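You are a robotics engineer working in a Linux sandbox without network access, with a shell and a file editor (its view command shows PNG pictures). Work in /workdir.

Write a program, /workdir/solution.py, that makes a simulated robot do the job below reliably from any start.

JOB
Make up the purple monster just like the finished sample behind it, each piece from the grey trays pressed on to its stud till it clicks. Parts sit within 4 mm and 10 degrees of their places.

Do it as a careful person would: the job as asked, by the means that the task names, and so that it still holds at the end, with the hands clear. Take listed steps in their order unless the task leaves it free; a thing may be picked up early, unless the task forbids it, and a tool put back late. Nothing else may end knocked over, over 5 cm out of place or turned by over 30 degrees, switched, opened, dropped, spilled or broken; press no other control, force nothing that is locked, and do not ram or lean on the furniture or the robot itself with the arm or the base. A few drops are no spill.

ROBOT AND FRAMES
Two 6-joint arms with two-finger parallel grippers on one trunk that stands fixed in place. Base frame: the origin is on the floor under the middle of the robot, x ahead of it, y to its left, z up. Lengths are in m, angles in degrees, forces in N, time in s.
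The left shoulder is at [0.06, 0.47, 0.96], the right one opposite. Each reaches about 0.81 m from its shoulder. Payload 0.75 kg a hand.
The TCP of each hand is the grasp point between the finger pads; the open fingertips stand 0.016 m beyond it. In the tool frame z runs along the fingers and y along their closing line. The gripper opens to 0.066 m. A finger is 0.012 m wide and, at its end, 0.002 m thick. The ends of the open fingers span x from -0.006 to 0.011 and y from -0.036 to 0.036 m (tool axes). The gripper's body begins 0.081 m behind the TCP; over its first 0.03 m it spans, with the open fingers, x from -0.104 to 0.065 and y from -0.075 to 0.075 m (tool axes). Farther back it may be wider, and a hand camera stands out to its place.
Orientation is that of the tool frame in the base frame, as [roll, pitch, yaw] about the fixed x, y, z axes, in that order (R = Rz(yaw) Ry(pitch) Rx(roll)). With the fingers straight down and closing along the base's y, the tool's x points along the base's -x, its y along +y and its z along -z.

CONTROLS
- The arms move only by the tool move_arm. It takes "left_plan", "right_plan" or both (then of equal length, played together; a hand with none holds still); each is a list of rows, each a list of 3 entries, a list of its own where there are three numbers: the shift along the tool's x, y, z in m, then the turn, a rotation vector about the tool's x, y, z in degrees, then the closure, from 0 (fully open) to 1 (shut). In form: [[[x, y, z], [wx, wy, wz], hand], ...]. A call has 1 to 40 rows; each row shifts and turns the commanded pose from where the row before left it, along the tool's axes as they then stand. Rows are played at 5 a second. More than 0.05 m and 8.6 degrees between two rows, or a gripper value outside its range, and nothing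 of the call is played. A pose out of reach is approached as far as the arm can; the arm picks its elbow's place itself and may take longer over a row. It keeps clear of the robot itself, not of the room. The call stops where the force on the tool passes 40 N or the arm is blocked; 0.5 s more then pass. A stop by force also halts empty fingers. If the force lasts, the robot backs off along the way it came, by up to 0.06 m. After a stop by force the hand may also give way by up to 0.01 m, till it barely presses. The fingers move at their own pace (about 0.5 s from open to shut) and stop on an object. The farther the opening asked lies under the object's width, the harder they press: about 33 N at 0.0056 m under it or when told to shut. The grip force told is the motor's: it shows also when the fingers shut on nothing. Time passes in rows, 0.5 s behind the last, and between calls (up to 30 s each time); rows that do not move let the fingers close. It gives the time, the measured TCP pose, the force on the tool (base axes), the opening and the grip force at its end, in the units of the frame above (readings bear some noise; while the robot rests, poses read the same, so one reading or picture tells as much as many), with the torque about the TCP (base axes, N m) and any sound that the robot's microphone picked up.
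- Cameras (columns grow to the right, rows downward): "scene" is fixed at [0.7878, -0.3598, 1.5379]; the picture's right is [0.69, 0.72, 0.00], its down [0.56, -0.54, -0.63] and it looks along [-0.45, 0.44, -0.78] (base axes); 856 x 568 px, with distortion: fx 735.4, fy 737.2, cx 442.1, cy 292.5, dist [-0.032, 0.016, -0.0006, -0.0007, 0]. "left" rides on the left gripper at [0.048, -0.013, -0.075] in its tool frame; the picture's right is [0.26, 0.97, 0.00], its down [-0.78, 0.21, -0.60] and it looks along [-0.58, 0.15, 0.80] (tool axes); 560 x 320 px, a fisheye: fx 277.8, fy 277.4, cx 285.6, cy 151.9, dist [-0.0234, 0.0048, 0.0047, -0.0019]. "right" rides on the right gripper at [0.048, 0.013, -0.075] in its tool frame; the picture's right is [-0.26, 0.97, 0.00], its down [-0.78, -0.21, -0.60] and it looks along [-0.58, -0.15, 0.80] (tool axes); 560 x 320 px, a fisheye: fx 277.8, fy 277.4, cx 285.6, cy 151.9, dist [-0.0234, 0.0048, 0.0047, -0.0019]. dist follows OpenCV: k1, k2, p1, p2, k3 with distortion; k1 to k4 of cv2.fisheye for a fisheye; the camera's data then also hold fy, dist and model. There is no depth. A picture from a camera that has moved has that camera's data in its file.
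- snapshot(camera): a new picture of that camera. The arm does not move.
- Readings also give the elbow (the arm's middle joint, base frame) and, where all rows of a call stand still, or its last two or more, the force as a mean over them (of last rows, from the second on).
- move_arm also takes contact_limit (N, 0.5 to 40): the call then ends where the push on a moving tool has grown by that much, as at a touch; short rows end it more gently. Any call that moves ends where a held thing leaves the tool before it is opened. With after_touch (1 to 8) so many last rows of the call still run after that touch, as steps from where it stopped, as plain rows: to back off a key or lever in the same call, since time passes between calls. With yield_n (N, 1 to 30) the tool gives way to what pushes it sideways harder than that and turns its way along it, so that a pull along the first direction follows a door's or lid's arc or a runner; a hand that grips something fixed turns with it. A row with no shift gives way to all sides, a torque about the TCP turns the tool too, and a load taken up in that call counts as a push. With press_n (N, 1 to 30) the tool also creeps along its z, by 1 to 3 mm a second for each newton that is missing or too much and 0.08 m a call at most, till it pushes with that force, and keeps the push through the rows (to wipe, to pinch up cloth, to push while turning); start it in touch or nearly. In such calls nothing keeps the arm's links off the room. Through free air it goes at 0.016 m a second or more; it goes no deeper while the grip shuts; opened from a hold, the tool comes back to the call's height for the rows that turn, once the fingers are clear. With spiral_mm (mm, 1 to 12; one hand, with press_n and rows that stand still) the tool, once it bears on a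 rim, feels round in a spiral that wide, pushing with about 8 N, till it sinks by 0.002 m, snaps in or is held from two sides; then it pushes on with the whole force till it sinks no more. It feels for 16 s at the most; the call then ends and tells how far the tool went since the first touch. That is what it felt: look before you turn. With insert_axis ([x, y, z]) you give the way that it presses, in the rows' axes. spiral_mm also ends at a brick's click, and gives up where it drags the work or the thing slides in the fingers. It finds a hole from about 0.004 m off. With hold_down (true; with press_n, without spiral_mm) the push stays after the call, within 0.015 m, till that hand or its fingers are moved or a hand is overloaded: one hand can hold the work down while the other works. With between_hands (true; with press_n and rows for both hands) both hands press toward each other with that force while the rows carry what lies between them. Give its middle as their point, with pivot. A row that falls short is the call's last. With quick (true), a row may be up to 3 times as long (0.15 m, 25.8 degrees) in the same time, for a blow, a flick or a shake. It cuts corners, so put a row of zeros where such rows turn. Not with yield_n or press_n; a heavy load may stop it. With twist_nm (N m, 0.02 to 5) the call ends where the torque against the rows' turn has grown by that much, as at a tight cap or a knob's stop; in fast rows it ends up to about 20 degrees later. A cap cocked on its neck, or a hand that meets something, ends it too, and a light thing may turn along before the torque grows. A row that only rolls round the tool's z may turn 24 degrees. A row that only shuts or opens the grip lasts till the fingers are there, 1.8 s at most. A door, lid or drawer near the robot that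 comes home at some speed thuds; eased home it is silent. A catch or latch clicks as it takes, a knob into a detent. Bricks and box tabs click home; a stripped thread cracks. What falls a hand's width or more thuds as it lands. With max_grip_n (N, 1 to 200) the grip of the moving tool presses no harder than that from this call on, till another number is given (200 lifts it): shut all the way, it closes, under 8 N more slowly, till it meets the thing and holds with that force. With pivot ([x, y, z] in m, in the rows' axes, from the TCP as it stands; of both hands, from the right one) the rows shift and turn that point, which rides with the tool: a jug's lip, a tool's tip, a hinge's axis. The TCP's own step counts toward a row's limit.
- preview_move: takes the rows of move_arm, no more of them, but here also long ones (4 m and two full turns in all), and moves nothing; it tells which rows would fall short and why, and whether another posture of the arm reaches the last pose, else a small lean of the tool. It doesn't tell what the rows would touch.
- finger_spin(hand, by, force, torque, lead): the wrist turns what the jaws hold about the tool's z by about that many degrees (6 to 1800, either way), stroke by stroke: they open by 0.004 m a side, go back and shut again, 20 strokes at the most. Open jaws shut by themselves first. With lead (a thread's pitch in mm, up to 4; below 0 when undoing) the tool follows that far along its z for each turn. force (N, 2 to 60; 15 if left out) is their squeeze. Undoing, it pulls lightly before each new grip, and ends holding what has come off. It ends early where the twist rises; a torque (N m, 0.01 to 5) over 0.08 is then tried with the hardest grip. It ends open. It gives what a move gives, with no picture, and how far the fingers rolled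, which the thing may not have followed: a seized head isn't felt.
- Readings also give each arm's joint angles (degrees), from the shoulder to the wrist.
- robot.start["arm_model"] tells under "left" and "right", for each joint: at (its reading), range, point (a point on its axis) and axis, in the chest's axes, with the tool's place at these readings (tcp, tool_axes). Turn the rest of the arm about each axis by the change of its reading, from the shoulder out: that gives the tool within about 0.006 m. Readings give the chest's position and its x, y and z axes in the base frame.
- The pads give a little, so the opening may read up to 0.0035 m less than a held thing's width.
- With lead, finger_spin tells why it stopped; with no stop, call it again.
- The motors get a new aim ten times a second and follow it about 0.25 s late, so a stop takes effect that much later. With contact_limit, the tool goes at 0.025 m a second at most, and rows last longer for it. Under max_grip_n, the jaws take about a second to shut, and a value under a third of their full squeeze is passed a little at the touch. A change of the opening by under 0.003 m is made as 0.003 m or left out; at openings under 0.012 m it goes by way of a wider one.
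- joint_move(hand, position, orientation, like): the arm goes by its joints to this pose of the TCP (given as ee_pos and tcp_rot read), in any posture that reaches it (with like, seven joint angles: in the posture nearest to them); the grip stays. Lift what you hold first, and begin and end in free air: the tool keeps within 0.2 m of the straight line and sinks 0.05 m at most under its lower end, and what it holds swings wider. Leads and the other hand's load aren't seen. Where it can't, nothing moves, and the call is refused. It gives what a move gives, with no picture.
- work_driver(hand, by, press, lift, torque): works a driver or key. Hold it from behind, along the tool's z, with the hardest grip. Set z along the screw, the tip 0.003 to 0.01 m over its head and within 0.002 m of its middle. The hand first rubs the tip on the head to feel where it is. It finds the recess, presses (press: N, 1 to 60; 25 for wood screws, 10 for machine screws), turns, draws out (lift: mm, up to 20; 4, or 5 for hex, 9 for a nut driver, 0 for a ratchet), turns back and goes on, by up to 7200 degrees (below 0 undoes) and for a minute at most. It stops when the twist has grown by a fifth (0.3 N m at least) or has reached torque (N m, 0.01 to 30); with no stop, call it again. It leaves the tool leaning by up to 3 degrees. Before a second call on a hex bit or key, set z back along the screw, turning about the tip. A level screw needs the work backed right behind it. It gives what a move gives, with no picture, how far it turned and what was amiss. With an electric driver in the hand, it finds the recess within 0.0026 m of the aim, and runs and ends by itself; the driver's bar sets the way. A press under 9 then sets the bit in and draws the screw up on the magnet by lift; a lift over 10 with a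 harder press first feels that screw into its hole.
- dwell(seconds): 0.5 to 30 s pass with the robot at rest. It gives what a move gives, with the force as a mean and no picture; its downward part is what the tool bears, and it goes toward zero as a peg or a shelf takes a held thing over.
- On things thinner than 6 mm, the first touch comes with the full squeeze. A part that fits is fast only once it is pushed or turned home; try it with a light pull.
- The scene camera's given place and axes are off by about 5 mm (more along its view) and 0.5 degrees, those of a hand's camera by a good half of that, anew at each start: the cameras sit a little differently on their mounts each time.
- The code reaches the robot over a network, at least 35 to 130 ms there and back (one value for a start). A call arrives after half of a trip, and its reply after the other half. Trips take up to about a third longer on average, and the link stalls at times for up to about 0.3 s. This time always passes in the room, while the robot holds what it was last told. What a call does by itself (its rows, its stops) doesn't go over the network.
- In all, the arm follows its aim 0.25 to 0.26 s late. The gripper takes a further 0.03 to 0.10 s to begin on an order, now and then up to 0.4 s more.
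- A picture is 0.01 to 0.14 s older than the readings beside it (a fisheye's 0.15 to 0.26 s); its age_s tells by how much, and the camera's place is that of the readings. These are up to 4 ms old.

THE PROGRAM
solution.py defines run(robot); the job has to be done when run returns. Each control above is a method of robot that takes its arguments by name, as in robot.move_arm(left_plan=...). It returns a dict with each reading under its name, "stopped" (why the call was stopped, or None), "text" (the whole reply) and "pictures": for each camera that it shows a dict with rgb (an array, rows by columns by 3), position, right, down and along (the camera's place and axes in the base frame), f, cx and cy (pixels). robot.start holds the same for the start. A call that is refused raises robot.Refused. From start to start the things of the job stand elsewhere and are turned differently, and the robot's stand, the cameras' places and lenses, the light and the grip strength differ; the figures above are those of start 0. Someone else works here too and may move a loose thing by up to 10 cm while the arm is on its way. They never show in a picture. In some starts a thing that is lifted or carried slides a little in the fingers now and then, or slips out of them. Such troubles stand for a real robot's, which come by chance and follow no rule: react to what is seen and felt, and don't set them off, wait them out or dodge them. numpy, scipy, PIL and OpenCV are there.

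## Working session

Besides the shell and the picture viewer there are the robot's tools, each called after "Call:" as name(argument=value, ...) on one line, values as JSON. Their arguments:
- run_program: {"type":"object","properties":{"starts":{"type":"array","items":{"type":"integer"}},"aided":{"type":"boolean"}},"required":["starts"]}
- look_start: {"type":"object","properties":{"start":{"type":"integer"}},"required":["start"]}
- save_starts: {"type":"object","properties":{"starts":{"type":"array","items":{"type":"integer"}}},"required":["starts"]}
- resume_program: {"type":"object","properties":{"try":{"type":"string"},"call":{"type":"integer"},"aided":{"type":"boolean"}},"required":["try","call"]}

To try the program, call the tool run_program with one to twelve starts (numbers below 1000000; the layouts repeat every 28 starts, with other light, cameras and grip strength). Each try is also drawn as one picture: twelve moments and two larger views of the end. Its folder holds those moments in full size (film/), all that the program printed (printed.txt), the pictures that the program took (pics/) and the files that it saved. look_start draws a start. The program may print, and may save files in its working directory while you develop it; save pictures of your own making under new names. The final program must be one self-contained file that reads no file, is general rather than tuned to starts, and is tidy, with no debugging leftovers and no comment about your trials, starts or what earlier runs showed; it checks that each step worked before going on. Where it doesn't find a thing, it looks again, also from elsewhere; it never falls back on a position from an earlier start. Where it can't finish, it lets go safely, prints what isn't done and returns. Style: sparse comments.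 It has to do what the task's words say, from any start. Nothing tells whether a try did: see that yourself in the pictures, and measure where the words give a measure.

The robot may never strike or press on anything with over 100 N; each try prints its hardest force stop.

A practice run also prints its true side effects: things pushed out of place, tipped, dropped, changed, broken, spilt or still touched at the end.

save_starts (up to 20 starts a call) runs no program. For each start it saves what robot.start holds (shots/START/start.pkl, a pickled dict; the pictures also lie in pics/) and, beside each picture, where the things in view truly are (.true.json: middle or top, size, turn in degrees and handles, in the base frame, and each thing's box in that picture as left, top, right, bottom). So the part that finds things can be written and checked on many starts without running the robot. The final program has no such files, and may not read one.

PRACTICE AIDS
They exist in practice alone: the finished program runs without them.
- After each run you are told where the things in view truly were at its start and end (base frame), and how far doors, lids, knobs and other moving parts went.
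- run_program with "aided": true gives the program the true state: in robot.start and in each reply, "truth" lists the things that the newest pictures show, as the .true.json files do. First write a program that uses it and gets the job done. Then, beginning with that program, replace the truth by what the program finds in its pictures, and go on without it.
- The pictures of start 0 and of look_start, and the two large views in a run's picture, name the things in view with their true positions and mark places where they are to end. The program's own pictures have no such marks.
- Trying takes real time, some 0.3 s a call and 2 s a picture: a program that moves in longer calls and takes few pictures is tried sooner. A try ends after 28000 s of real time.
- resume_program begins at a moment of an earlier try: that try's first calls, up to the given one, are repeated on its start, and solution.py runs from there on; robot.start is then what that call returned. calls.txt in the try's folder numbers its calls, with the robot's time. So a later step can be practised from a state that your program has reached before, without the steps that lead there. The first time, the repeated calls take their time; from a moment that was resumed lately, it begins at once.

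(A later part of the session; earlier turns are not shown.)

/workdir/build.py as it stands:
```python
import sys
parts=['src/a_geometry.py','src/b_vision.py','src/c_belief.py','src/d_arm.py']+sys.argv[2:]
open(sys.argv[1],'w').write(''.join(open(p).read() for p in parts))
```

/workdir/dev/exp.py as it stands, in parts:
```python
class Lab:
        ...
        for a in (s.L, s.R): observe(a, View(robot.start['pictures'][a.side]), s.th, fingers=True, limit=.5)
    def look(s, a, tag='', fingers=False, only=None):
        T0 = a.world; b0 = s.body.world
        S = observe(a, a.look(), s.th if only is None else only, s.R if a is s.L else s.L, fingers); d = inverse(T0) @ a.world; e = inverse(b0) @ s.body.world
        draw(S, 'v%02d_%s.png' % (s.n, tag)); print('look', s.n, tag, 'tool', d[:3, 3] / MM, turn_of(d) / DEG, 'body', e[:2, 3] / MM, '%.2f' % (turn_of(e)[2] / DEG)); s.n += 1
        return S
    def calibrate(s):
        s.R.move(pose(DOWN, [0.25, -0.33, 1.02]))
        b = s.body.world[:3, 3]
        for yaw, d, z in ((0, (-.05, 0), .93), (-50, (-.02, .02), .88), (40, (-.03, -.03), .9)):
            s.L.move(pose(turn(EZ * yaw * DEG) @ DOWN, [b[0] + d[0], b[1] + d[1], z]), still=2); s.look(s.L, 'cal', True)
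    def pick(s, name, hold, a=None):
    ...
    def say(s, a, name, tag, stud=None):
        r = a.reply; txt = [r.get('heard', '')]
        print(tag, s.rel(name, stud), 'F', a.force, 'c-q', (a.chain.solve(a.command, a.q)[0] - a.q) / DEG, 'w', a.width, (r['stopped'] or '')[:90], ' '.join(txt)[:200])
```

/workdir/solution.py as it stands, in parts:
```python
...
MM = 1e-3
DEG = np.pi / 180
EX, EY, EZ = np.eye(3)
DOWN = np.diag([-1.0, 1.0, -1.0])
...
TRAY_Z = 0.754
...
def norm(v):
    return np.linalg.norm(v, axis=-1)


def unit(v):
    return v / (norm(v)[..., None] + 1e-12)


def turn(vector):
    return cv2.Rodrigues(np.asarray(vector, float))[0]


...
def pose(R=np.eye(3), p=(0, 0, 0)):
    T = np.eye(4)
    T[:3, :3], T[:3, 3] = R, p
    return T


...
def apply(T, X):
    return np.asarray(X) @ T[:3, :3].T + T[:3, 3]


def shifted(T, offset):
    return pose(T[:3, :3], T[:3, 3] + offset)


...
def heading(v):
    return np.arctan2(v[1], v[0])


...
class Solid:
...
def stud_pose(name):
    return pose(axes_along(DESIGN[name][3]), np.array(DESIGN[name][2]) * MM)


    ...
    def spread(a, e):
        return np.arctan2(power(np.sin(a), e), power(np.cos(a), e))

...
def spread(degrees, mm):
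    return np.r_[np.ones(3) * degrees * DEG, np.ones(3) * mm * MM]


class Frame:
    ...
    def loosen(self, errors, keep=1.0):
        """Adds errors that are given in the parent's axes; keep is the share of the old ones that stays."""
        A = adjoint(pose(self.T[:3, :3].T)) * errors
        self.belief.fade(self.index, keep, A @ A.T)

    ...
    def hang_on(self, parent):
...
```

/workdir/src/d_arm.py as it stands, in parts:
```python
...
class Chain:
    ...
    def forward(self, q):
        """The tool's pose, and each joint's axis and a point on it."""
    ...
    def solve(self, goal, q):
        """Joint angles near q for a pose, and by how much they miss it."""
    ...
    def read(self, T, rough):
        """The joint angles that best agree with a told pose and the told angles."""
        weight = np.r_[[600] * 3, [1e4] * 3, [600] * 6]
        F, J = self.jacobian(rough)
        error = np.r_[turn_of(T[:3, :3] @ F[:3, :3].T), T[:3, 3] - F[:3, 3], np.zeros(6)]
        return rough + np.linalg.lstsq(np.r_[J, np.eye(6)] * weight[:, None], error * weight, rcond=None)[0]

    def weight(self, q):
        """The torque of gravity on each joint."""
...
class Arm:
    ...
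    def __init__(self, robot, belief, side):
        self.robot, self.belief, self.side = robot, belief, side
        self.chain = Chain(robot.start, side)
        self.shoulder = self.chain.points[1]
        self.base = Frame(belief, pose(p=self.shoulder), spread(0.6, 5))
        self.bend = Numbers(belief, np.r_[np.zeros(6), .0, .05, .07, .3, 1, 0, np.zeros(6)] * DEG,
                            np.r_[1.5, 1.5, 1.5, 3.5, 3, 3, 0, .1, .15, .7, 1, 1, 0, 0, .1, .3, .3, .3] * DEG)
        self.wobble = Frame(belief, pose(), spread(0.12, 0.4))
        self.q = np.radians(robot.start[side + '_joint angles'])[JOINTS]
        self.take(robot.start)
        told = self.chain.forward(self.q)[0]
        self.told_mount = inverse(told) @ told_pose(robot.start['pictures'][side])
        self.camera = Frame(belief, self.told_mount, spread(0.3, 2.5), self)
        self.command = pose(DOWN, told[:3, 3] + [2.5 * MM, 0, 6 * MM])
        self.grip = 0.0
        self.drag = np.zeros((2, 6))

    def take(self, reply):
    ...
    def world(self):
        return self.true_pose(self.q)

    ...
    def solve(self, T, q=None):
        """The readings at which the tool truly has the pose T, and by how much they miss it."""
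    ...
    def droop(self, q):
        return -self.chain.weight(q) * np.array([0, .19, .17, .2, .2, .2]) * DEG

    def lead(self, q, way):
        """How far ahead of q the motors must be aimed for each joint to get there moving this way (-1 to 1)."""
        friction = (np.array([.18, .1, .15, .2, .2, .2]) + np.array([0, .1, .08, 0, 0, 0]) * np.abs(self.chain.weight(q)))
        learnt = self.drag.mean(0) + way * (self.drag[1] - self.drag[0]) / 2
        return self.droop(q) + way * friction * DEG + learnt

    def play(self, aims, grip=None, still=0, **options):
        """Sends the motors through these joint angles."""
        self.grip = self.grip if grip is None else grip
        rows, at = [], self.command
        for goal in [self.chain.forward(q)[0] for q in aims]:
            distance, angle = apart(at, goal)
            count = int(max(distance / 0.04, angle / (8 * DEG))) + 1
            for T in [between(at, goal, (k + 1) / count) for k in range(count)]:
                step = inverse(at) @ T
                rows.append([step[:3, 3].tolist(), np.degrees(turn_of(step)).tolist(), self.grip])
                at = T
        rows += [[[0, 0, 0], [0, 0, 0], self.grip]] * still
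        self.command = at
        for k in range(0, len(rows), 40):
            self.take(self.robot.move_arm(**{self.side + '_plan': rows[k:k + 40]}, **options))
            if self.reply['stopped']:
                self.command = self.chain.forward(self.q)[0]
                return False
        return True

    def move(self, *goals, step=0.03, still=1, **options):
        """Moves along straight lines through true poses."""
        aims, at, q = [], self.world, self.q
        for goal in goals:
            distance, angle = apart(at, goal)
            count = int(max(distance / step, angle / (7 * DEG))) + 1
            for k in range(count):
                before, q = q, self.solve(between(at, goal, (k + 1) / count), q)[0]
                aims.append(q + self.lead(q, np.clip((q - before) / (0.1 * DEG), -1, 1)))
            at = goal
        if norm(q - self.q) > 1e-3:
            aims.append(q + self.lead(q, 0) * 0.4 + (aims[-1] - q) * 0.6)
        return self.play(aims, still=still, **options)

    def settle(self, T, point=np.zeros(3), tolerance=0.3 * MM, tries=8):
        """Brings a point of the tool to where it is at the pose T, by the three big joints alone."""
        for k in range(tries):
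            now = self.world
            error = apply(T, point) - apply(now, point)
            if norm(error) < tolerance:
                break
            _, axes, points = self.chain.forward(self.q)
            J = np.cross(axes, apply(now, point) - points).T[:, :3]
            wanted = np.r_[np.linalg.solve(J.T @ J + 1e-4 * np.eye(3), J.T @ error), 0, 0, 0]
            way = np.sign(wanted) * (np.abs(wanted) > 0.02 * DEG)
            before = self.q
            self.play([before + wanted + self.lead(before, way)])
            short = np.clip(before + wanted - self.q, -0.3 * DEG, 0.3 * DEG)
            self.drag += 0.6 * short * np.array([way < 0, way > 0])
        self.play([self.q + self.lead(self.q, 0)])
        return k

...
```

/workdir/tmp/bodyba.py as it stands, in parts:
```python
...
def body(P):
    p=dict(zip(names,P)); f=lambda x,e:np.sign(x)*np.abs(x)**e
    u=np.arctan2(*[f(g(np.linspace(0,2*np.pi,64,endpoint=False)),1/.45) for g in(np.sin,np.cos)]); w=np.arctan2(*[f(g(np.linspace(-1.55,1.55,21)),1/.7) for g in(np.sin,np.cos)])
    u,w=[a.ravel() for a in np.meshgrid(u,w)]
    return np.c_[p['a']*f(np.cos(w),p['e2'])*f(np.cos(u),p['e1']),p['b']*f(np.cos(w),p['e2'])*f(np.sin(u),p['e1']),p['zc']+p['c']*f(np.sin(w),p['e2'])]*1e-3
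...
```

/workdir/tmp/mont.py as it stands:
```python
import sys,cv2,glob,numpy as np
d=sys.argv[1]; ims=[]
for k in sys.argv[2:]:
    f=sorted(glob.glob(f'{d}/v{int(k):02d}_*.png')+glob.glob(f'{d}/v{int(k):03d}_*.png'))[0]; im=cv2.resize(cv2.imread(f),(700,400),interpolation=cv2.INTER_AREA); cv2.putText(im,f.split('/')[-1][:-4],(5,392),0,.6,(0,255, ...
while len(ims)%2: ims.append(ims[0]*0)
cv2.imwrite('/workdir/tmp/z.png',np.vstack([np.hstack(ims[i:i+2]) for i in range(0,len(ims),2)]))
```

View /workdir/tmp/z.png

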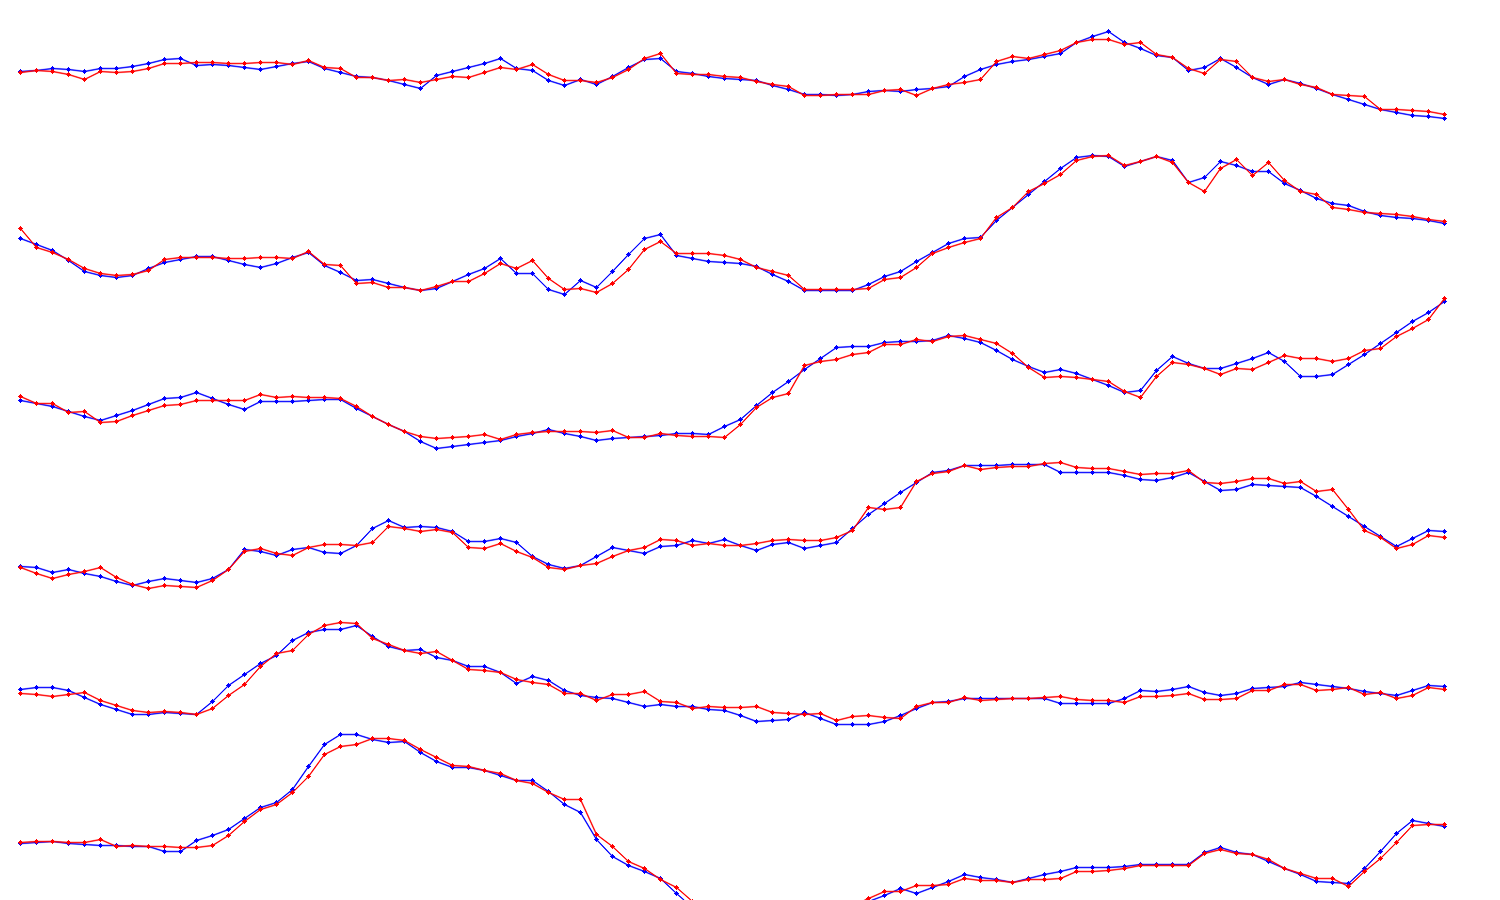

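```bash
cd /workdir; python - <<'EOF'
import re
p='src/d_arm.py'; s=open(p).read()
s=s.replace("""        self.command = pose(DOWN, told[:3, 3] + [2.5 * MM, 0, 6 * MM])
        self.grip = 0.0
        self.drag = np.zeros((2, 6))
""","""        self.aim = None
        self.grip = 0.0
        self.drag = np.zeros((2, 6))
""")
s=s.replace('''        rows, at = [], self.command
''','''        rows, at = [], self.chain.forward(self.aim)[0]
''')
s=s.replace('''        self.command = at
''','''        self.aim = aims[-1] if len(aims) else self.aim
''')
s=s.replace("self.command = self.chain.forward(self.q)[0]\n","self.aim = self.q\n")
s=s.replace('''    def move(self, *goals''','''    def jump(self, q):
        """Goes by the joints, in free air; the robot's aim is exactly known afterwards."""
        aim = q + self.droop(q)
        T = self.chain.forward(aim)[0]
        self.take(self.robot.joint_move(hand=self.side, position=T[:3, 3].tolist(),
                                        orientation=Rotation.from_matrix(T[:3, :3]).as_euler('xyz', True).tolist(),
                                        like=np.insert(np.degrees(aim), 2, 0).tolist()))
        self.aim = aim

    def move(self, *goals''')
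a=s.index('    def settle'); b=s.index('    def look')
s=s[:a]+'''    def nudge(self, shift, point):
        """Shifts a point of the tool by the three big joints alone."""
        _, axes, points = self.chain.forward(self.q)
        J = np.cross(axes, apply(self.world, point) - points).T[:, :3]
        wanted = np.r_[np.linalg.solve(J.T @ J + 1e-4 * np.eye(3), J.T @ shift), 0, 0, 0]
        way = np.sign(wanted) * (np.abs(wanted) > 0.02 * DEG)
        goal = self.q + wanted
        resting = np.r_[(self.q + self.lead(self.q, 0))[:3], self.aim[3:]]
        self.play([np.where(way != 0, goal + self.lead(goal, way), (resting + self.aim) / 2)])
        short = np.clip(goal - self.q, -0.2 * DEG, 0.2 * DEG)
        self.drag += 0.5 * short * np.array([way < 0, way > 0])

    def settle(self, T, point=np.zeros(3), tolerance=0.4 * MM, tries=10):
        """Brings a point of the tool to where it is at the pose T."""
        for k in range(tries):
            error = apply(T, point) - apply(self.world, point)
            if norm(error) < tolerance:
                break
            self.nudge(error, point)
        return k

'''+s[b:]
open(p,'w').write(s)
p='dev/exp.py'; s=open(p).read()
s=s.replace("(a.chain.solve(a.command, a.q)[0] - a.q)","(a.aim - a.q)")
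s=s.replace("    def look(s, a,","""        s.log = []
        for a in (s.L, s.R):
            a.jump(a.q)
            def play(aims, *p, a=a, f=a.play, **k):
                q0 = a.q; ok = f(aims, *p, **k); s.log.append((a.side, len(aims), q0, a.aim, a.q, a.chain.weight(a.q), a.force, k)); return ok
            a.play = play
    def save(s): pickle.dump(s.log, open('moves.pkl', 'wb'))
    def look(s, a,""")
open(p,'w').write(s)
EOF
cat > dev/e3.py <<'EOF'
def lean(direction, tilt):
    return turn(EZ * direction) @ turn(-EY * tilt * DEG) @ DOWN
def lying(T, at):
    a = T[:3, 2]; return pose(turn(EZ * heading(a)) @ DOWN, apply(T, [0, 0, at]) + EZ * (TRAY_Z + .0162 + .0025 - T[2, 3]))
def run(robot):
    s = Lab(robot); L, Rr = s.L, s.R; s.calibrate(); body = s.body
    try:
      for name, mode in (('red-handed arm', 0), ('first ear', 1)):
        stud = 'red-handed arm' if mode == 0 else 'second ear'
        if mode == 1: name = 'second ear'; Rr.move(shifted(Rr.world, EZ * .1), pose(DOWN, [.25, -.33, 1.0]))
        s.pick(name, lambda T: lying(T, .022 if mode == 0 else .014)); t = s.th[name]
        S = body.world @ stud_pose(stud); R = turn(EZ * heading(S[:3, 2])) @ DOWN
        L.move(shifted(L.world, EZ * .04), shifted(s.goal(name, R, .02, stud), EZ * .09), shifted(s.goal(name, R, .02, stud), EZ * .03), still=2); s.look(L, 'above')
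        def hold(h):
            c = apply(body.world, [-.03 , -.015 if mode == 0 else .012, .0428]); Rh = lean(heading(c - Rr.shoulder), 50)
            return pose(Rh, c + EZ * h - Rh @ [-.002, 0, .0162])
        Rr.move(shifted(hold(.1), -.08 * unit(hold(0)[:3, 3] - Rr.shoulder)), grip=.75, still=2); s.look(Rr, 'far', True)
        Rr.move(hold(.04), still=2); s.look(Rr, 'hold', True)
        Rr.move(hold(.012), grip=1, step=.01); Rr.settle(hold(.012)); s.look(Rr, 'hold'); Rr.move(hold(.001), step=.01)
        if mode == 0:
            Rr.play([], still=10, press_n=15, hold_down=True, insert_axis=(Rr.world[:3, :3].T @ -EZ).tolist()); print(Rr.reply['text'][-500:])
        else:
            Rr.move(hold(-.03), step=.01)
        print('hold', (Rr.world - hold(0))[:3, 3] / MM, Rr.force, (Rr.aim - Rr.q) / DEG); s.look(Rr, 'held down'); body.loosen(spread(np.array([0, 0, 2]), np.array([2, 2, 0])))
        L.move(s.goal(name, R, .012, stud), step=.01); k = L.settle(s.goal(name, R, .012, stud), t.T[:3, 3]); s.say(L, name, 'hover %d' % k, stud); s.look(L, 'hover'); s.say(L, name, 'hover', stud)
        k = L.settle(s.goal(name, R, .009, stud), t.T[:3, 3]); s.say(L, name, 'close %d' % k, stud)
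        c0 = L.aim; q0 = L.solve(s.goal(name, L.world[:3, :3], .009, stud))[0]
        for i, g in enumerate(np.arange(7, -30, -2)):
            q = L.solve(s.goal(name, R, g * MM, stud))[0]
            if i == 0: qa = L.solve(s.goal(name, R, .009, stud))[0]
            L.play([c0 + q - qa]); s.say(L, name, 'g%.1f' % g, stud)
            if 'heard' in L.reply or i % 5 == 4:
                body.loosen(spread(np.array([0, 0, 2]), np.array([2, 2, 0]))); L.wobble.loosen(spread(1, 2)); s.look(L, 'push'); s.say(L, name, 'seen', stud)
            if 'heard' in L.reply or L.reply['stopped']: break
        L.play([L.q + L.lead(L.q, 0)]); L.play([], grip=.5, still=3); t.hang_on(s.body); t.loosen(spread(2, 1)); L.wobble.loosen(spread(1, 2))
        L.move(shifted(L.world, EZ * .04), still=2); s.look(L, 'left'); s.say(L, name, 'left', stud)
        L.move(shifted(L.world, EZ * .04))
    finally: s.save()
EOF
python build.py solution.py dev/dbg.py dev/exp.py dev/e3.py
```

```text
(no output)
```

Call:
run_program(starts=[3], aided=true)

```text
start 3: the program ran to its end; ended at 204 s after 185 calls; force stops 7, the hardest at 45 N; side effects: none; picture: runs/010_start3/film.png
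truly, at the start (base frame, m): monster body middle [0.381, 0.173, 0.771], turned 61.0 degrees; monster big eye middle [0.335, -0.155, 0.766], turned -93.0 degrees; monster nose middle [0.337, -0.1, 0.762], turned -93.0 degrees; monster small eye middle [0.262, 0.019, 0.765], turned -93.0 degrees; monster belly button middle [0.26, -0.036, 0.76], turned -93.0 degrees; monster horn middle [0.38, 0.579, 0.765], turned 80.0 degrees; monster ear middle [0.342, 0.015, 0.766], turned -93.0 degrees; monster yellow-handed arm middle [0.286, 0.453, 0.764], turned -96.0 degrees; monster red-footed leg middle [0.304, 0.617, 0.767], turned -96.0 degrees; monster small eye middle [0.257, -0.091, 0.765], turned -93.0 degrees; monster belly button middle [0.255, -0.146, 0.76], turned -93.0 degrees; monster horn middle [0.371, 0.484, 0.765], turned 80.0 degrees; monster ear middle [0.34, -0.045, 0.766], turned -93.0 degrees; monster red-handed arm middle [0.296, 0.563, 0.764], turned -96.0 degrees; monster yellow-footed leg middle [0.293, 0.508, 0.767], turned -96.0 degrees; face tray middle [0.298, -0.068, 0.755], turned -93.0 degrees
truly, at the end (base frame, m): monster body middle [0.35, 0.118, 0.772], turned 62.0 degrees; monster big eye middle [0.333, -0.168, 0.766], turned -95.0 degrees; monster nose middle [0.337, -0.113, 0.762], turned -95.0 degrees; monster small eye middle [0.268, 0.008, 0.765], turned -95.0 degrees; monster belly button middle [0.263, -0.047, 0.76], turned -95.0 degrees; monster horn middle [0.38, 0.579, 0.765], turned 66.0 degrees; monster ear middle [0.353, 0.201, 0.769], turned -27.0 degrees; monster yellow-handed arm middle [0.286, 0.453, 0.764], turned -96.0 degrees; monster red-footed leg middle [0.304, 0.617, 0.767], turned -96.0 degrees; monster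 small eye middle [0.258, -0.101, 0.765], turned -95.0 degrees; monster belly button middle [0.253, -0.156, 0.76], turned -95.0 degrees; monster horn middle [0.371, 0.484, 0.765], turned 66.0 degrees; monster ear middle [0.342, -0.059, 0.766], turned -95.0 degrees; monster red-handed arm middle [0.428, 0.196, 0.76], turned -31.0 degrees; monster yellow-footed leg middle [0.293, 0.508, 0.767], turned -96.0 degrees; face tray middle [0.3, -0.08, 0.755], turned -95.0 degrees
03  0.02  0.33  0.09 -0.05] w 0.0231  
g-1.0 [-1.5  -1.03 -5.21] [0.43 1.97] F [ 0.7 -0.5 -3.4] c-q [ 0.19 -1.04  0.08  0.42  0.07 -0.11] w 0.0231  
look 25 push tool [ 0.79 -1.04 -5.53] [ 1.11  1.66 -0.82] body [0.22 0.45] -3.15
seen [-7.46  0.11 -7.58] [2.5  6.11] F [ 0.7 -0.5 -3.4] c-q [ 0.23 -1.03  0.07  0.43  0.08 -0.06] w 0.0231  
g-3.0 [-9.45 -4.08 -7.32] [0.2  2.09] F [-3.7  3.5  0.8] c-q [ 0.14  0.42 -0.36  0.3   0.5  -0.26] w 0.0231  
g-5.0 [-9.59 -3.51 -7.71] [0.33 2.09] F [-4.1  3.3  0.9] c-q [ 0.37  0.23 -0.09  0.4  -0.03 -0.04] w 0.0231  
g-7.0 [-9.55 -3.71 -7.79] [0.35 2.14] F [-2.   1.2  1.9] c-q [ 0.65  0.15  0.05  0.43 -0.16  0.17] w 0.0231  
g-9.0 [ -9.39  -4.11 -11.44] [0.34 1.92] F [-2.6  3.8  1.3] c-q [ 0.4   0.09  0.15  0.44 -0.21  0.13] w 0.0231  
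g-11.0 [ -9.46  -4.1  -13.07] [0.33 1.9 ] F [-2.2  2.7 -0.1] c-q [ 0.45  0.08  0.18  0.48 -0.25  0.17] w 0.0231  
look 26 push tool [-2.29  2.21 -1.57] [ 0.05 -0.74  0.64] body [-2.51 -1.83] 2.62
seen [-10.76  -2.22  -6.57] [ 0.02 -1.25] F [-2.2  2.7 -0.1] c-q [ 0.48  0.03  0.2   0.48 -0.2   0.2 ] w 0.0231  
g-13.0 [ -8.41  -2.98 -14.02] [0.21 1.85] F [-1.8  4.1  2.5] c-q [ 0.59  0.08  0.04  0.71 -0.27  0.17] w 0.0231  
g-15.0 [ -8.33  -4.13 -16.35] [0.25 1.94] F [-1.1  2.5  2.6] c-q [ 0.52 -0.08  0.2   0.72 -0.09  0.02] w 0.0231  
g-17.0 [ -7.88  -4.61 -17.56] [0.27 2.08] F [-0.8  2.4  1.8] c-q [ 0.63 -0.15  0.21  0.71  0.08  0.01] w 0.0231  
g-19.0 [ -7.85  -4.49 -19.12] [0.29 2.09] F [1.1 1.4 0.7] c-q [ 0.7  -0.16  0.21  0.68  0.06  0.09] w 0.0231  
g-21.0 [ -7.88  -4.31 -23.49] [0.33 1.97] F [0.1 0.1 2.3] c-q [ 0.39 -0.15  0.19  0.62  0.04 -0.06] w 0.0231  
look 27 push tool [-1.41  1.78 -0.47] [1.02 0.51 0.59] body [-1.99 -2.58] 2.54
seen [ -8.37  -1.59 -18.53] [ 1.09 -1.04] F [0.1 0.1 2.3] c-q [ 0.37 -0.17  0.23  0.61  0.07 -0.04] w 0.0231  
g-23.0 [ -8.4   -2.15 -25.21] [0.31 2.24] F [-3.2  5.3  1.1] c-q [ 0.51  0.48 -0.68  0.56  0.59 -0.1 ] w 0.0231  
g-25.0 [ -8.65  -2.31 -25.55] [0.3  2.43] F [-3.3  4.2  0. ] c-q [ 0.65  0.19 -0.25  0.76  0.07 -0.35] w 0.0231  
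g-27.0 [ -8.89  -3.14 -27.57] [0.34 2.18] F [-3.9  5.7  1.6] c-q [ 0.68  0.11 -0.04  0.71 -0.05 -0.06] w 0.0231  
g-29.0 [ -8.74  -3.12 -28.81] [0.34 2.35] F [-3.3  4.4  1.9] c-q [ 0.78  0.08 -0.03  0.73 -0.08 -0.13] w 0.0231  
look 28 left tool [-0.74  0.56 -2.05] [-0.68  0.4  -0.24] body [-0.85  1.2 ] -0.81
left [ -9.11  -4.93 -28.85] [0.7  2.51] F [-0.1   0.25 -3.43] c-q [ 0.09 -0.94 -0.22  0.2   0.29  0.13] w 0.0332
```

```bash
cd /workdir; grep -v '^left_\|^right_\|^chest' runs/010_start3/printed.txt | sed -n '4,68p' | cut -c1-210
```

```text
look 3 over tool [2.73 0.89 1.74] [0.19 0.16 0.02] body [0.08 0.23] 0.04
look 4 near tool [0.09 0.39 0.22] [-0.03 -0.1   0.09] body [ 0.05 -0.03] -0.03
settle 9 [-0.14  0.78  0.25] [-0.06  0.07 -0.39]
grip 0.0193 25.9
in hand [22.08 -0.    8.97] [-1. -0. -0.]
look 5 held tool [0.4  0.21 0.36] [ 0.15 -0.01 -0.05] body [-0.01 -0.03] -0.01
in hand [21.1   0.07  8.14] [-1.   -0.01 -0.02]
look 6 above tool [ 0.37 -0.53  0.6 ] [ 0.04 -0.09  0.12] body [-0.04  0.12] 0.08
look 7 far tool [-0.16  1.28 -2.01] [-0.42 -1.09  0.03] body [-0.02 -0.06] -0.01
look 8 hold tool [-2.5  -0.7   1.26] [-0.14 -0.24 -0.02] body [-0.1   0.07] 0.01
look 9 hold tool [-0.29 -0.39  1.11] [-0.06  0.2   0.08] body [0.12 0.07] -0.02
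ot: [177.3, 53.8, -122.4]
right joints allow a turn about the tool's z of: [180.0, -200.0]
hold [5.39 9.27 6.66] [-1.24 -2.92 12.05] [ 0.05 -1.9   1.    6.64  2.96 -6.37]
look 10 held down tool [-0.74 -0.43  1.12] [-0.12 -0.02  0.05] body [-0.01  0.02] -0.03
hover 9 [-37.74 -26.43  18.07] [-0.4   1.71] F [ 6.7  1.2 36.2] c-q [ 1.72  4.11  2.58  0.37  1.39 -0.39] w 0.0193  
look 11 hover tool [-0.27  0.1   0.21] [-0.02 -0.06  0.02] body [0.51 0.03] 0.19
hover [-37.48 -26.61  17.7 ] [-0.48  1.51] F [ 6.7  1.2 36.2] c-q [ 1.76  4.09  2.56  0.38  1.41 -0.35] w 0.0193  
close 9 [-8.25 -4.48  6.5 ] [-1.72  0.55] F [ 0.3 -0.3 -3.7] c-q [ 0.25 -0.94 -0.46  0.08  0.01 -0.08] w 0.0193  
g7.0 [-9.06 -5.25  5.02] [-1.77  0.32] F [ 0.7  0.1 -2.1] c-q [ 0.3  -0.83 -0.49  0.17  0.21  0.14] w 0.0193  
g5.0 [-9.28 -5.58  2.11] [-1.77  0.3 ] F [ 1.1 -1.9 -3.1] c-q [ 0.17 -0.83 -0.46  0.25  0.25 -0.02] w 0.0193  
g3.0 [-9.99 -6.35  0.48] [-1.76  0.23] F [ 0.   1.  -3.2] c-q [ 0.21 -0.79 -0.36  0.28  0.24  0.07] w 0.0193  
g1.0 [-10.2   -6.47  -2.45] [-1.76  0.21] F [-0.8  0.  -2.4] c-q [ 0.08 -0.77 -0.34  0.36  0.24 -0.1 ] w 0.0193  
g-1.0 [-10.71  -6.68  -3.84] [-1.76  0.25] F [-1.3  1.6 -4.2] c-q [ 0.15 -0.71 -0.34  0.4   0.22 -0.1 ] w 0.0193  
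look 12 push tool [-3.45 -1.37 -0.86] [ 1.07 -0.7   0.74] body [-3.06  1.08] 2.47
seen [-11.54 -11.53   1.62] [-2.5  -2.83] F [-1.3  1.6 -4.2] c-q [ 0.18 -0.78 -0.29  0.41  0.29 -0.05] w 0.0193  
g-3.0 [-12.17  -9.66  -2.24] [-1.54  0.52] F [ 1.6  1.2 -1.1] c-q [ 0.61 -0.77  0.2   0.58  0.04  0.13] w 0.0193  
g-5.0 [-12.29  -8.9   -3.45] [-1.45  0.6 ] F [-0.2  2.  -2. ] c-q [ 0.74 -0.75  0.2   0.37 -0.23  0.25] w 0.0193  
g-7.0 [-12.39  -8.82  -4.28] [-1.44  0.6 ] F [-0.5  2.3 -2.1] c-q [ 0.89 -0.74  0.2   0.36 -0.31  0.4 ] w 0.0193  
g-9.0 [-12.6   -9.03  -6.71] [-1.4   0.74] F [-1.4  2.4 -1.7] c-q [ 0.83 -0.72  0.21  0.41 -0.29  0.19] w 0.0193  
g-11.0 [-13.41  -9.19  -8.92] [-1.36  0.71] F [ 0.   3.3 -0.3] c-q [ 0.82 -0.63  0.24  0.4  -0.38  0.21] w 0.0193  
look 13 push tool [-3.43 -1.27  0.86] [-0.11 -0.31 -0.22] body [-3.83  0.72] -1.42
seen [-12.71  -9.9   -0.92] [-1.61  2.4 ] F [ 0.   3.3 -0.3] c-q [ 0.82 -0.7   0.27  0.38 -0.32  0.23] w 0.0193  
g-13.0 [-13.27  -8.88 -12.07] [-1.44  0.94] F [1.4 0.6 0.3] c-q [ 0.62 -0.63  0.13  0.54 -0.21 -0.26] w 0.0193  
g-15.0 [-13.58  -8.97 -12.74] [-1.39  0.83] F [ 0.1  1.3 -1.8] c-q [ 0.81 -0.57  0.1   0.44 -0.22  0.09] w 0.0193  
g-17.0 [-13.7   -8.99 -14.13] [-1.34  0.86] F [1.1 2.5 0.2] c-q [ 0.9  -0.54  0.05  0.4  -0.19  0.17] w 0.0193  
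g-19.0 [-14.02  -9.05 -16.23] [-1.31  1.01] F [ 0.9  1.7 -1.6] c-q [ 0.88 -0.48  0.01  0.46 -0.15 -0.03] w 0.0193  
g-21.0 [-14.75  -9.24 -19.83] [-1.26  0.84] F [-1.4  2.1 -0.9] c-q [ 0.69 -0.4   0.03  0.47 -0.14 -0.06] w 0.0193  
look 14 push tool [-3.18 -2.28 -1.14] [ 0.21 -1.7  -0.49] body [-3.6   1.76] -3.49
seen [-15.69 -10.48 -11.01] [-2.82  5.04] F [-1.4  2.1 -0.9] c-q [ 0.7  -0.43  0.05  0.47 -0.12 -0.02] w 0.0193  
g-23.0 [-17.2  -10.09 -21.28] [-1.88  1.43] F [-2.   4.   1.6] c-q [ 0.56 -0.15  0.2   1.03 -0.25 -0.93] w 0.0193  
g-25.0 [-17.33 -10.27 -22.19] [-1.78  1.15] F [-1.   2.2  0.8] c-q [ 0.76 -0.09  0.06  0.54 -0.11 -0.12] w 0.0193  
g-27.0 [-17.33 -10.35 -22.97] [-1.75  1.11] F [-0.7  2.9  1.3] c-q [ 0.92 -0.08  0.03  0.48 -0.09  0.13] w 0.0193  
g-29.0 [-17.54 -10.32 -25.2 ] [-1.68  1.13] F [-2.9  3.5  0.5] c-q [ 0.91 -0.06  0.03  0.47 -0.12  0.11] w 0.0193  
look 15 left tool [-4.15  1.66 -0.97] [-0.16 -2.16  1.2 ] body [-0.7   3.32] -2.80
left [-15.31 -15.71 -27.4 ] [1.82 0.4 ] F [ 1.07 -0.75 -3.26] c-q [ 0.26 -0.78 -0.19  0.36  0.26 -0.12] w 0.0334  
look 16 over tool [ 0.75 -0.54 -1.18] [-0.06  0.07  0.06] body [-10.27   1.43] -1.99
look 17 near tool [0.03 0.15 0.22] [-0.1  -0.05  0.08] body [-1.66 -0.94] 0.15
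settle 9 [0.1  0.36 0.66] [-0.36 -0.34  0.43]
grip 0.0231 26.2
in hand [12.81 -0.01  7.28] [-1.  0.  0.]
look 18 held tool [0.63 0.82 0.36] [-0.39 -0.24  0.35] body [-2.99  1.05] 0.63
in hand [10.9   0.16  4.24] [-0.99  0.   -0.11]
look 19 above tool [-0.14 -0.67 -0.03] [ 0.12 -0.03 -0.02] body [-0.21  0.38] 0.23
look 20 far tool [-5.03 -1.42  3.58] [ 0.44 -0.48 -0.17] body [-2.49 -2.34] -0.68
look 21 hold tool [-0.98 -0.67  1.02] [ 0.04 -0.09 -0.02] body [-0.42 -0.29] -0.06
look 22 hold tool [-3.41 -2.91  2.86] [ 0.5  -0.39  0.03] body [-1.95  0.56] 0.12
hold [-24.24 -47.96  47.69] [-2.1 -4.7  0.8] [ -0.42  17.44 -21.51  13.13   7.04 -12.37]
look 23 held down tool [-1.42 -1.11  2.31] [ 0.16 -0.09 -0.  ] body [-0.62 -0.03] -0.00
hover 9 [-0.09 -0.14 11.65] [-0.11 -0.19] F [-1.6  1.2 -0.8] c-q [-0.11 -0.58 -0.13  0.01  0.01  0.13] w 0.0231  
look 24 hover tool [-0.53 -0.76 -0.37] [ 0.14  0.04 -0.08] body [-1.44  7.88] -3.21
hover [-0.51 -4.77 12.13] [0.69 3.13] F [-1.6  1.2 -0.8] c-q [-0.05 -0.61 -0.07  0.04  0.05  0.17] w 0.0231  
close 9 [-0.15  0.88  3.09] [0.52 1.83] F [ 0.1  0.9 -3.6] c-q [ 0.01 -1.07 -0.26  0.28  0.21 -0.04] w 0.0231  
g7.0 [-0.76 -0.04  2.28] [0.51 1.97] F [ 0.3  0.5 -3.4] c-q [ 0.17 -1.05 -0.12  0.3   0.17 -0.03] w 0.0231  
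g5.0 [-0.88 -0.28  0.39] [0.5  1.98] F [ 1.9 -1.  -3.2] c-q [ 0.17 -1.05 -0.08  0.31  0.17 -0.04] w 0.0231  
```

View /workdir/runs/010_start3/film.png

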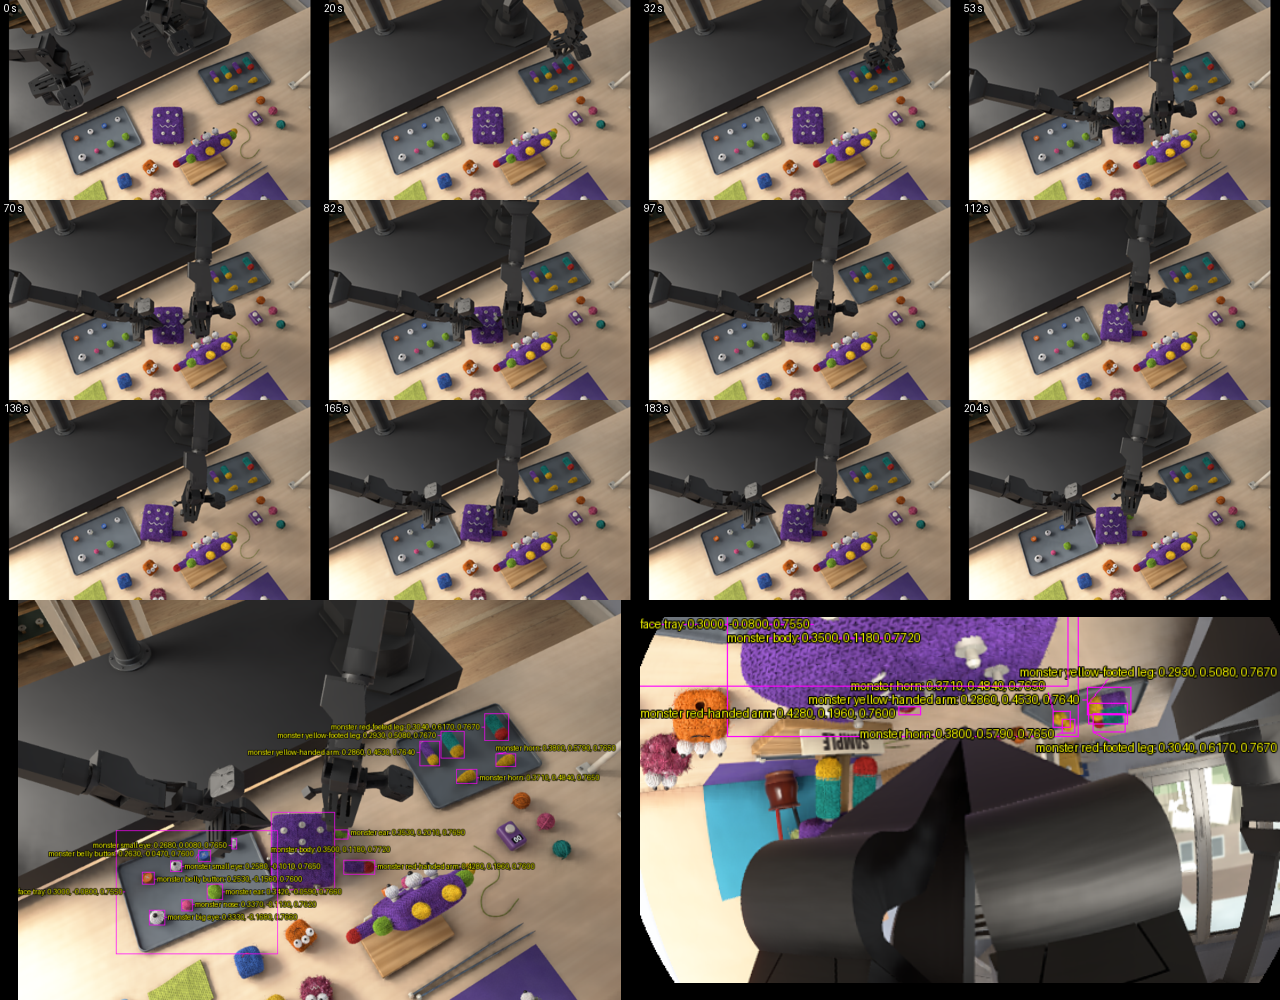

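```bash
cd /workdir; ls runs/010_start3/film; python tmp/mont.py runs/010_start3 9 10 11 12; python - <<'EOF'
import cv2,glob,numpy as np
f=sorted(glob.glob('runs/010_start3/film/*'))
a=[cv2.imread(f[i]) for i in (3,4)]; print(a[0].shape)
h,w=a[0].shape[:2]
a=[cv2.resize(x[int(h*.1):int(h*.95),int(w*.3):int(w*.87)],(700,690),interpolation=cv2.INTER_CUBIC) for x in a]
cv2.imwrite('tmp/z.png',np.vstack([cv2.imread('tmp/z.png'),np.hstack(a)]))
import pickle; np.set_printoptions(precision=1,suppress=True,linewidth=200)
for e in pickle.load(open('runs/010_start3/moves.pkl','rb'))[18:48]:
    if e[1]!=1 or np.abs(e[6]).max()>15: print(e[0],e[1],np.degrees(e[3]),np.degrees(e[4]),e[6])
EOF
```

```text
00_0s.png
01_20s.png
02_32s.png
03_53s.png
04_70s.png
05_82s.png
06_97s.png
07_112s.png
08_136s.png
09_165s.png
10_183s.png
11_204s.png
(400, 640, 3)
left 3 [-21.1   0.5 140.1  -1.4  39.  -28.8] [-21.2   1.4 140.8  -1.2  38.7 -29.2] [-0.2 -0.4 -3.7]
left 17 [29.5 29.9 96.1 -0.1 53.7 87.8] [29.5 29.  95.7 -0.2 54.1 88. ] [-9.9  5.1 18.4]
right 15 [61.5 24.9 94.7  4.2  7.4 -1.6] [61.5 25.2 95.7  3.3  7.7 -0.6] [-3.  -4.7  1.1]
right 5 [61.3 46.4 70.9  1.7 10.6  0.8] [61.4 47.1 71.5  0.7 10.9  1.9] [-4.  -6.3  1.3]
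right 5 [61.4 49.3 72.  -0.9  7.   3.4] [61.4 49.9 72.3 -0.4  7.4  2.7] [1.1 1.4 1.2]
right 3 [61.4 50.7 72.1 -2.6  5.5  5. ] [61.4 51.2 72.3 -5.6  5.6  7.8] [-0.7 -0.4  2.7]
right 0 [61.4 50.7 72.1 -2.6  5.5  5. ] [61.4 52.6 71.1 -9.3  2.5 11.4] [-1.2 -2.9 12.1]
left 6 [29.9 29.5 95.8 -0.5 49.5 90.1] [29.9 29.5 95.8 -0.5 49.5 90.1] [-3.1  1.2  2.9]
left 1 [30.7 33.1 97.6 -0.5 49.5 90.1] [29.9 29.6 96.  -0.6 48.8 90.2] [-3.2  3.3 30.3]
left 1 [30.9 32.9 98.2 -0.5 49.5 90.1] [29.9 29.5 96.1 -0.9 48.6 90.4] [-0.9  2.6 32.8]
left 1 [31.1 33.  98.4 -0.5 49.5 90.1] [30.  29.5 96.3 -1.  48.  90.6] [ 1.7  1.4 36.2]
left 1 [31.2 32.9 98.9 -0.5 49.5 90.1] [30.  29.5 96.3 -0.9 48.1 90.6] [ 6.5  1.  35.8]
left 1 [31.3 33.  98.9 -0.5 49.5 90.1] [30.  29.5 96.3 -1.1 48.1 90.7] [ 2.3  1.8 36.2]
left 1 [31.4 33.1 99.  -0.5 49.5 90.1] [30.  29.4 96.4 -1.2 48.1 90.8] [ 5.8 -0.2 35.7]
left 1 [31.6 33.2 99.1 -0.5 49.5 90.1] [30.  29.4 96.4 -1.1 48.  90.8] [ 7.9  0.5 37.9]
left 1 [31.7 33.2 99.3 -0.5 49.5 90.1] [30.  29.4 96.5 -1.1 47.8 90.8] [ 6.4  0.3 38.4]
left 1 [31.8 33.4 99.6 -1.  47.9 90.7] [30.1 29.3 97.  -1.4 46.5 91.1] [ 6.7  1.2 36.2]
```

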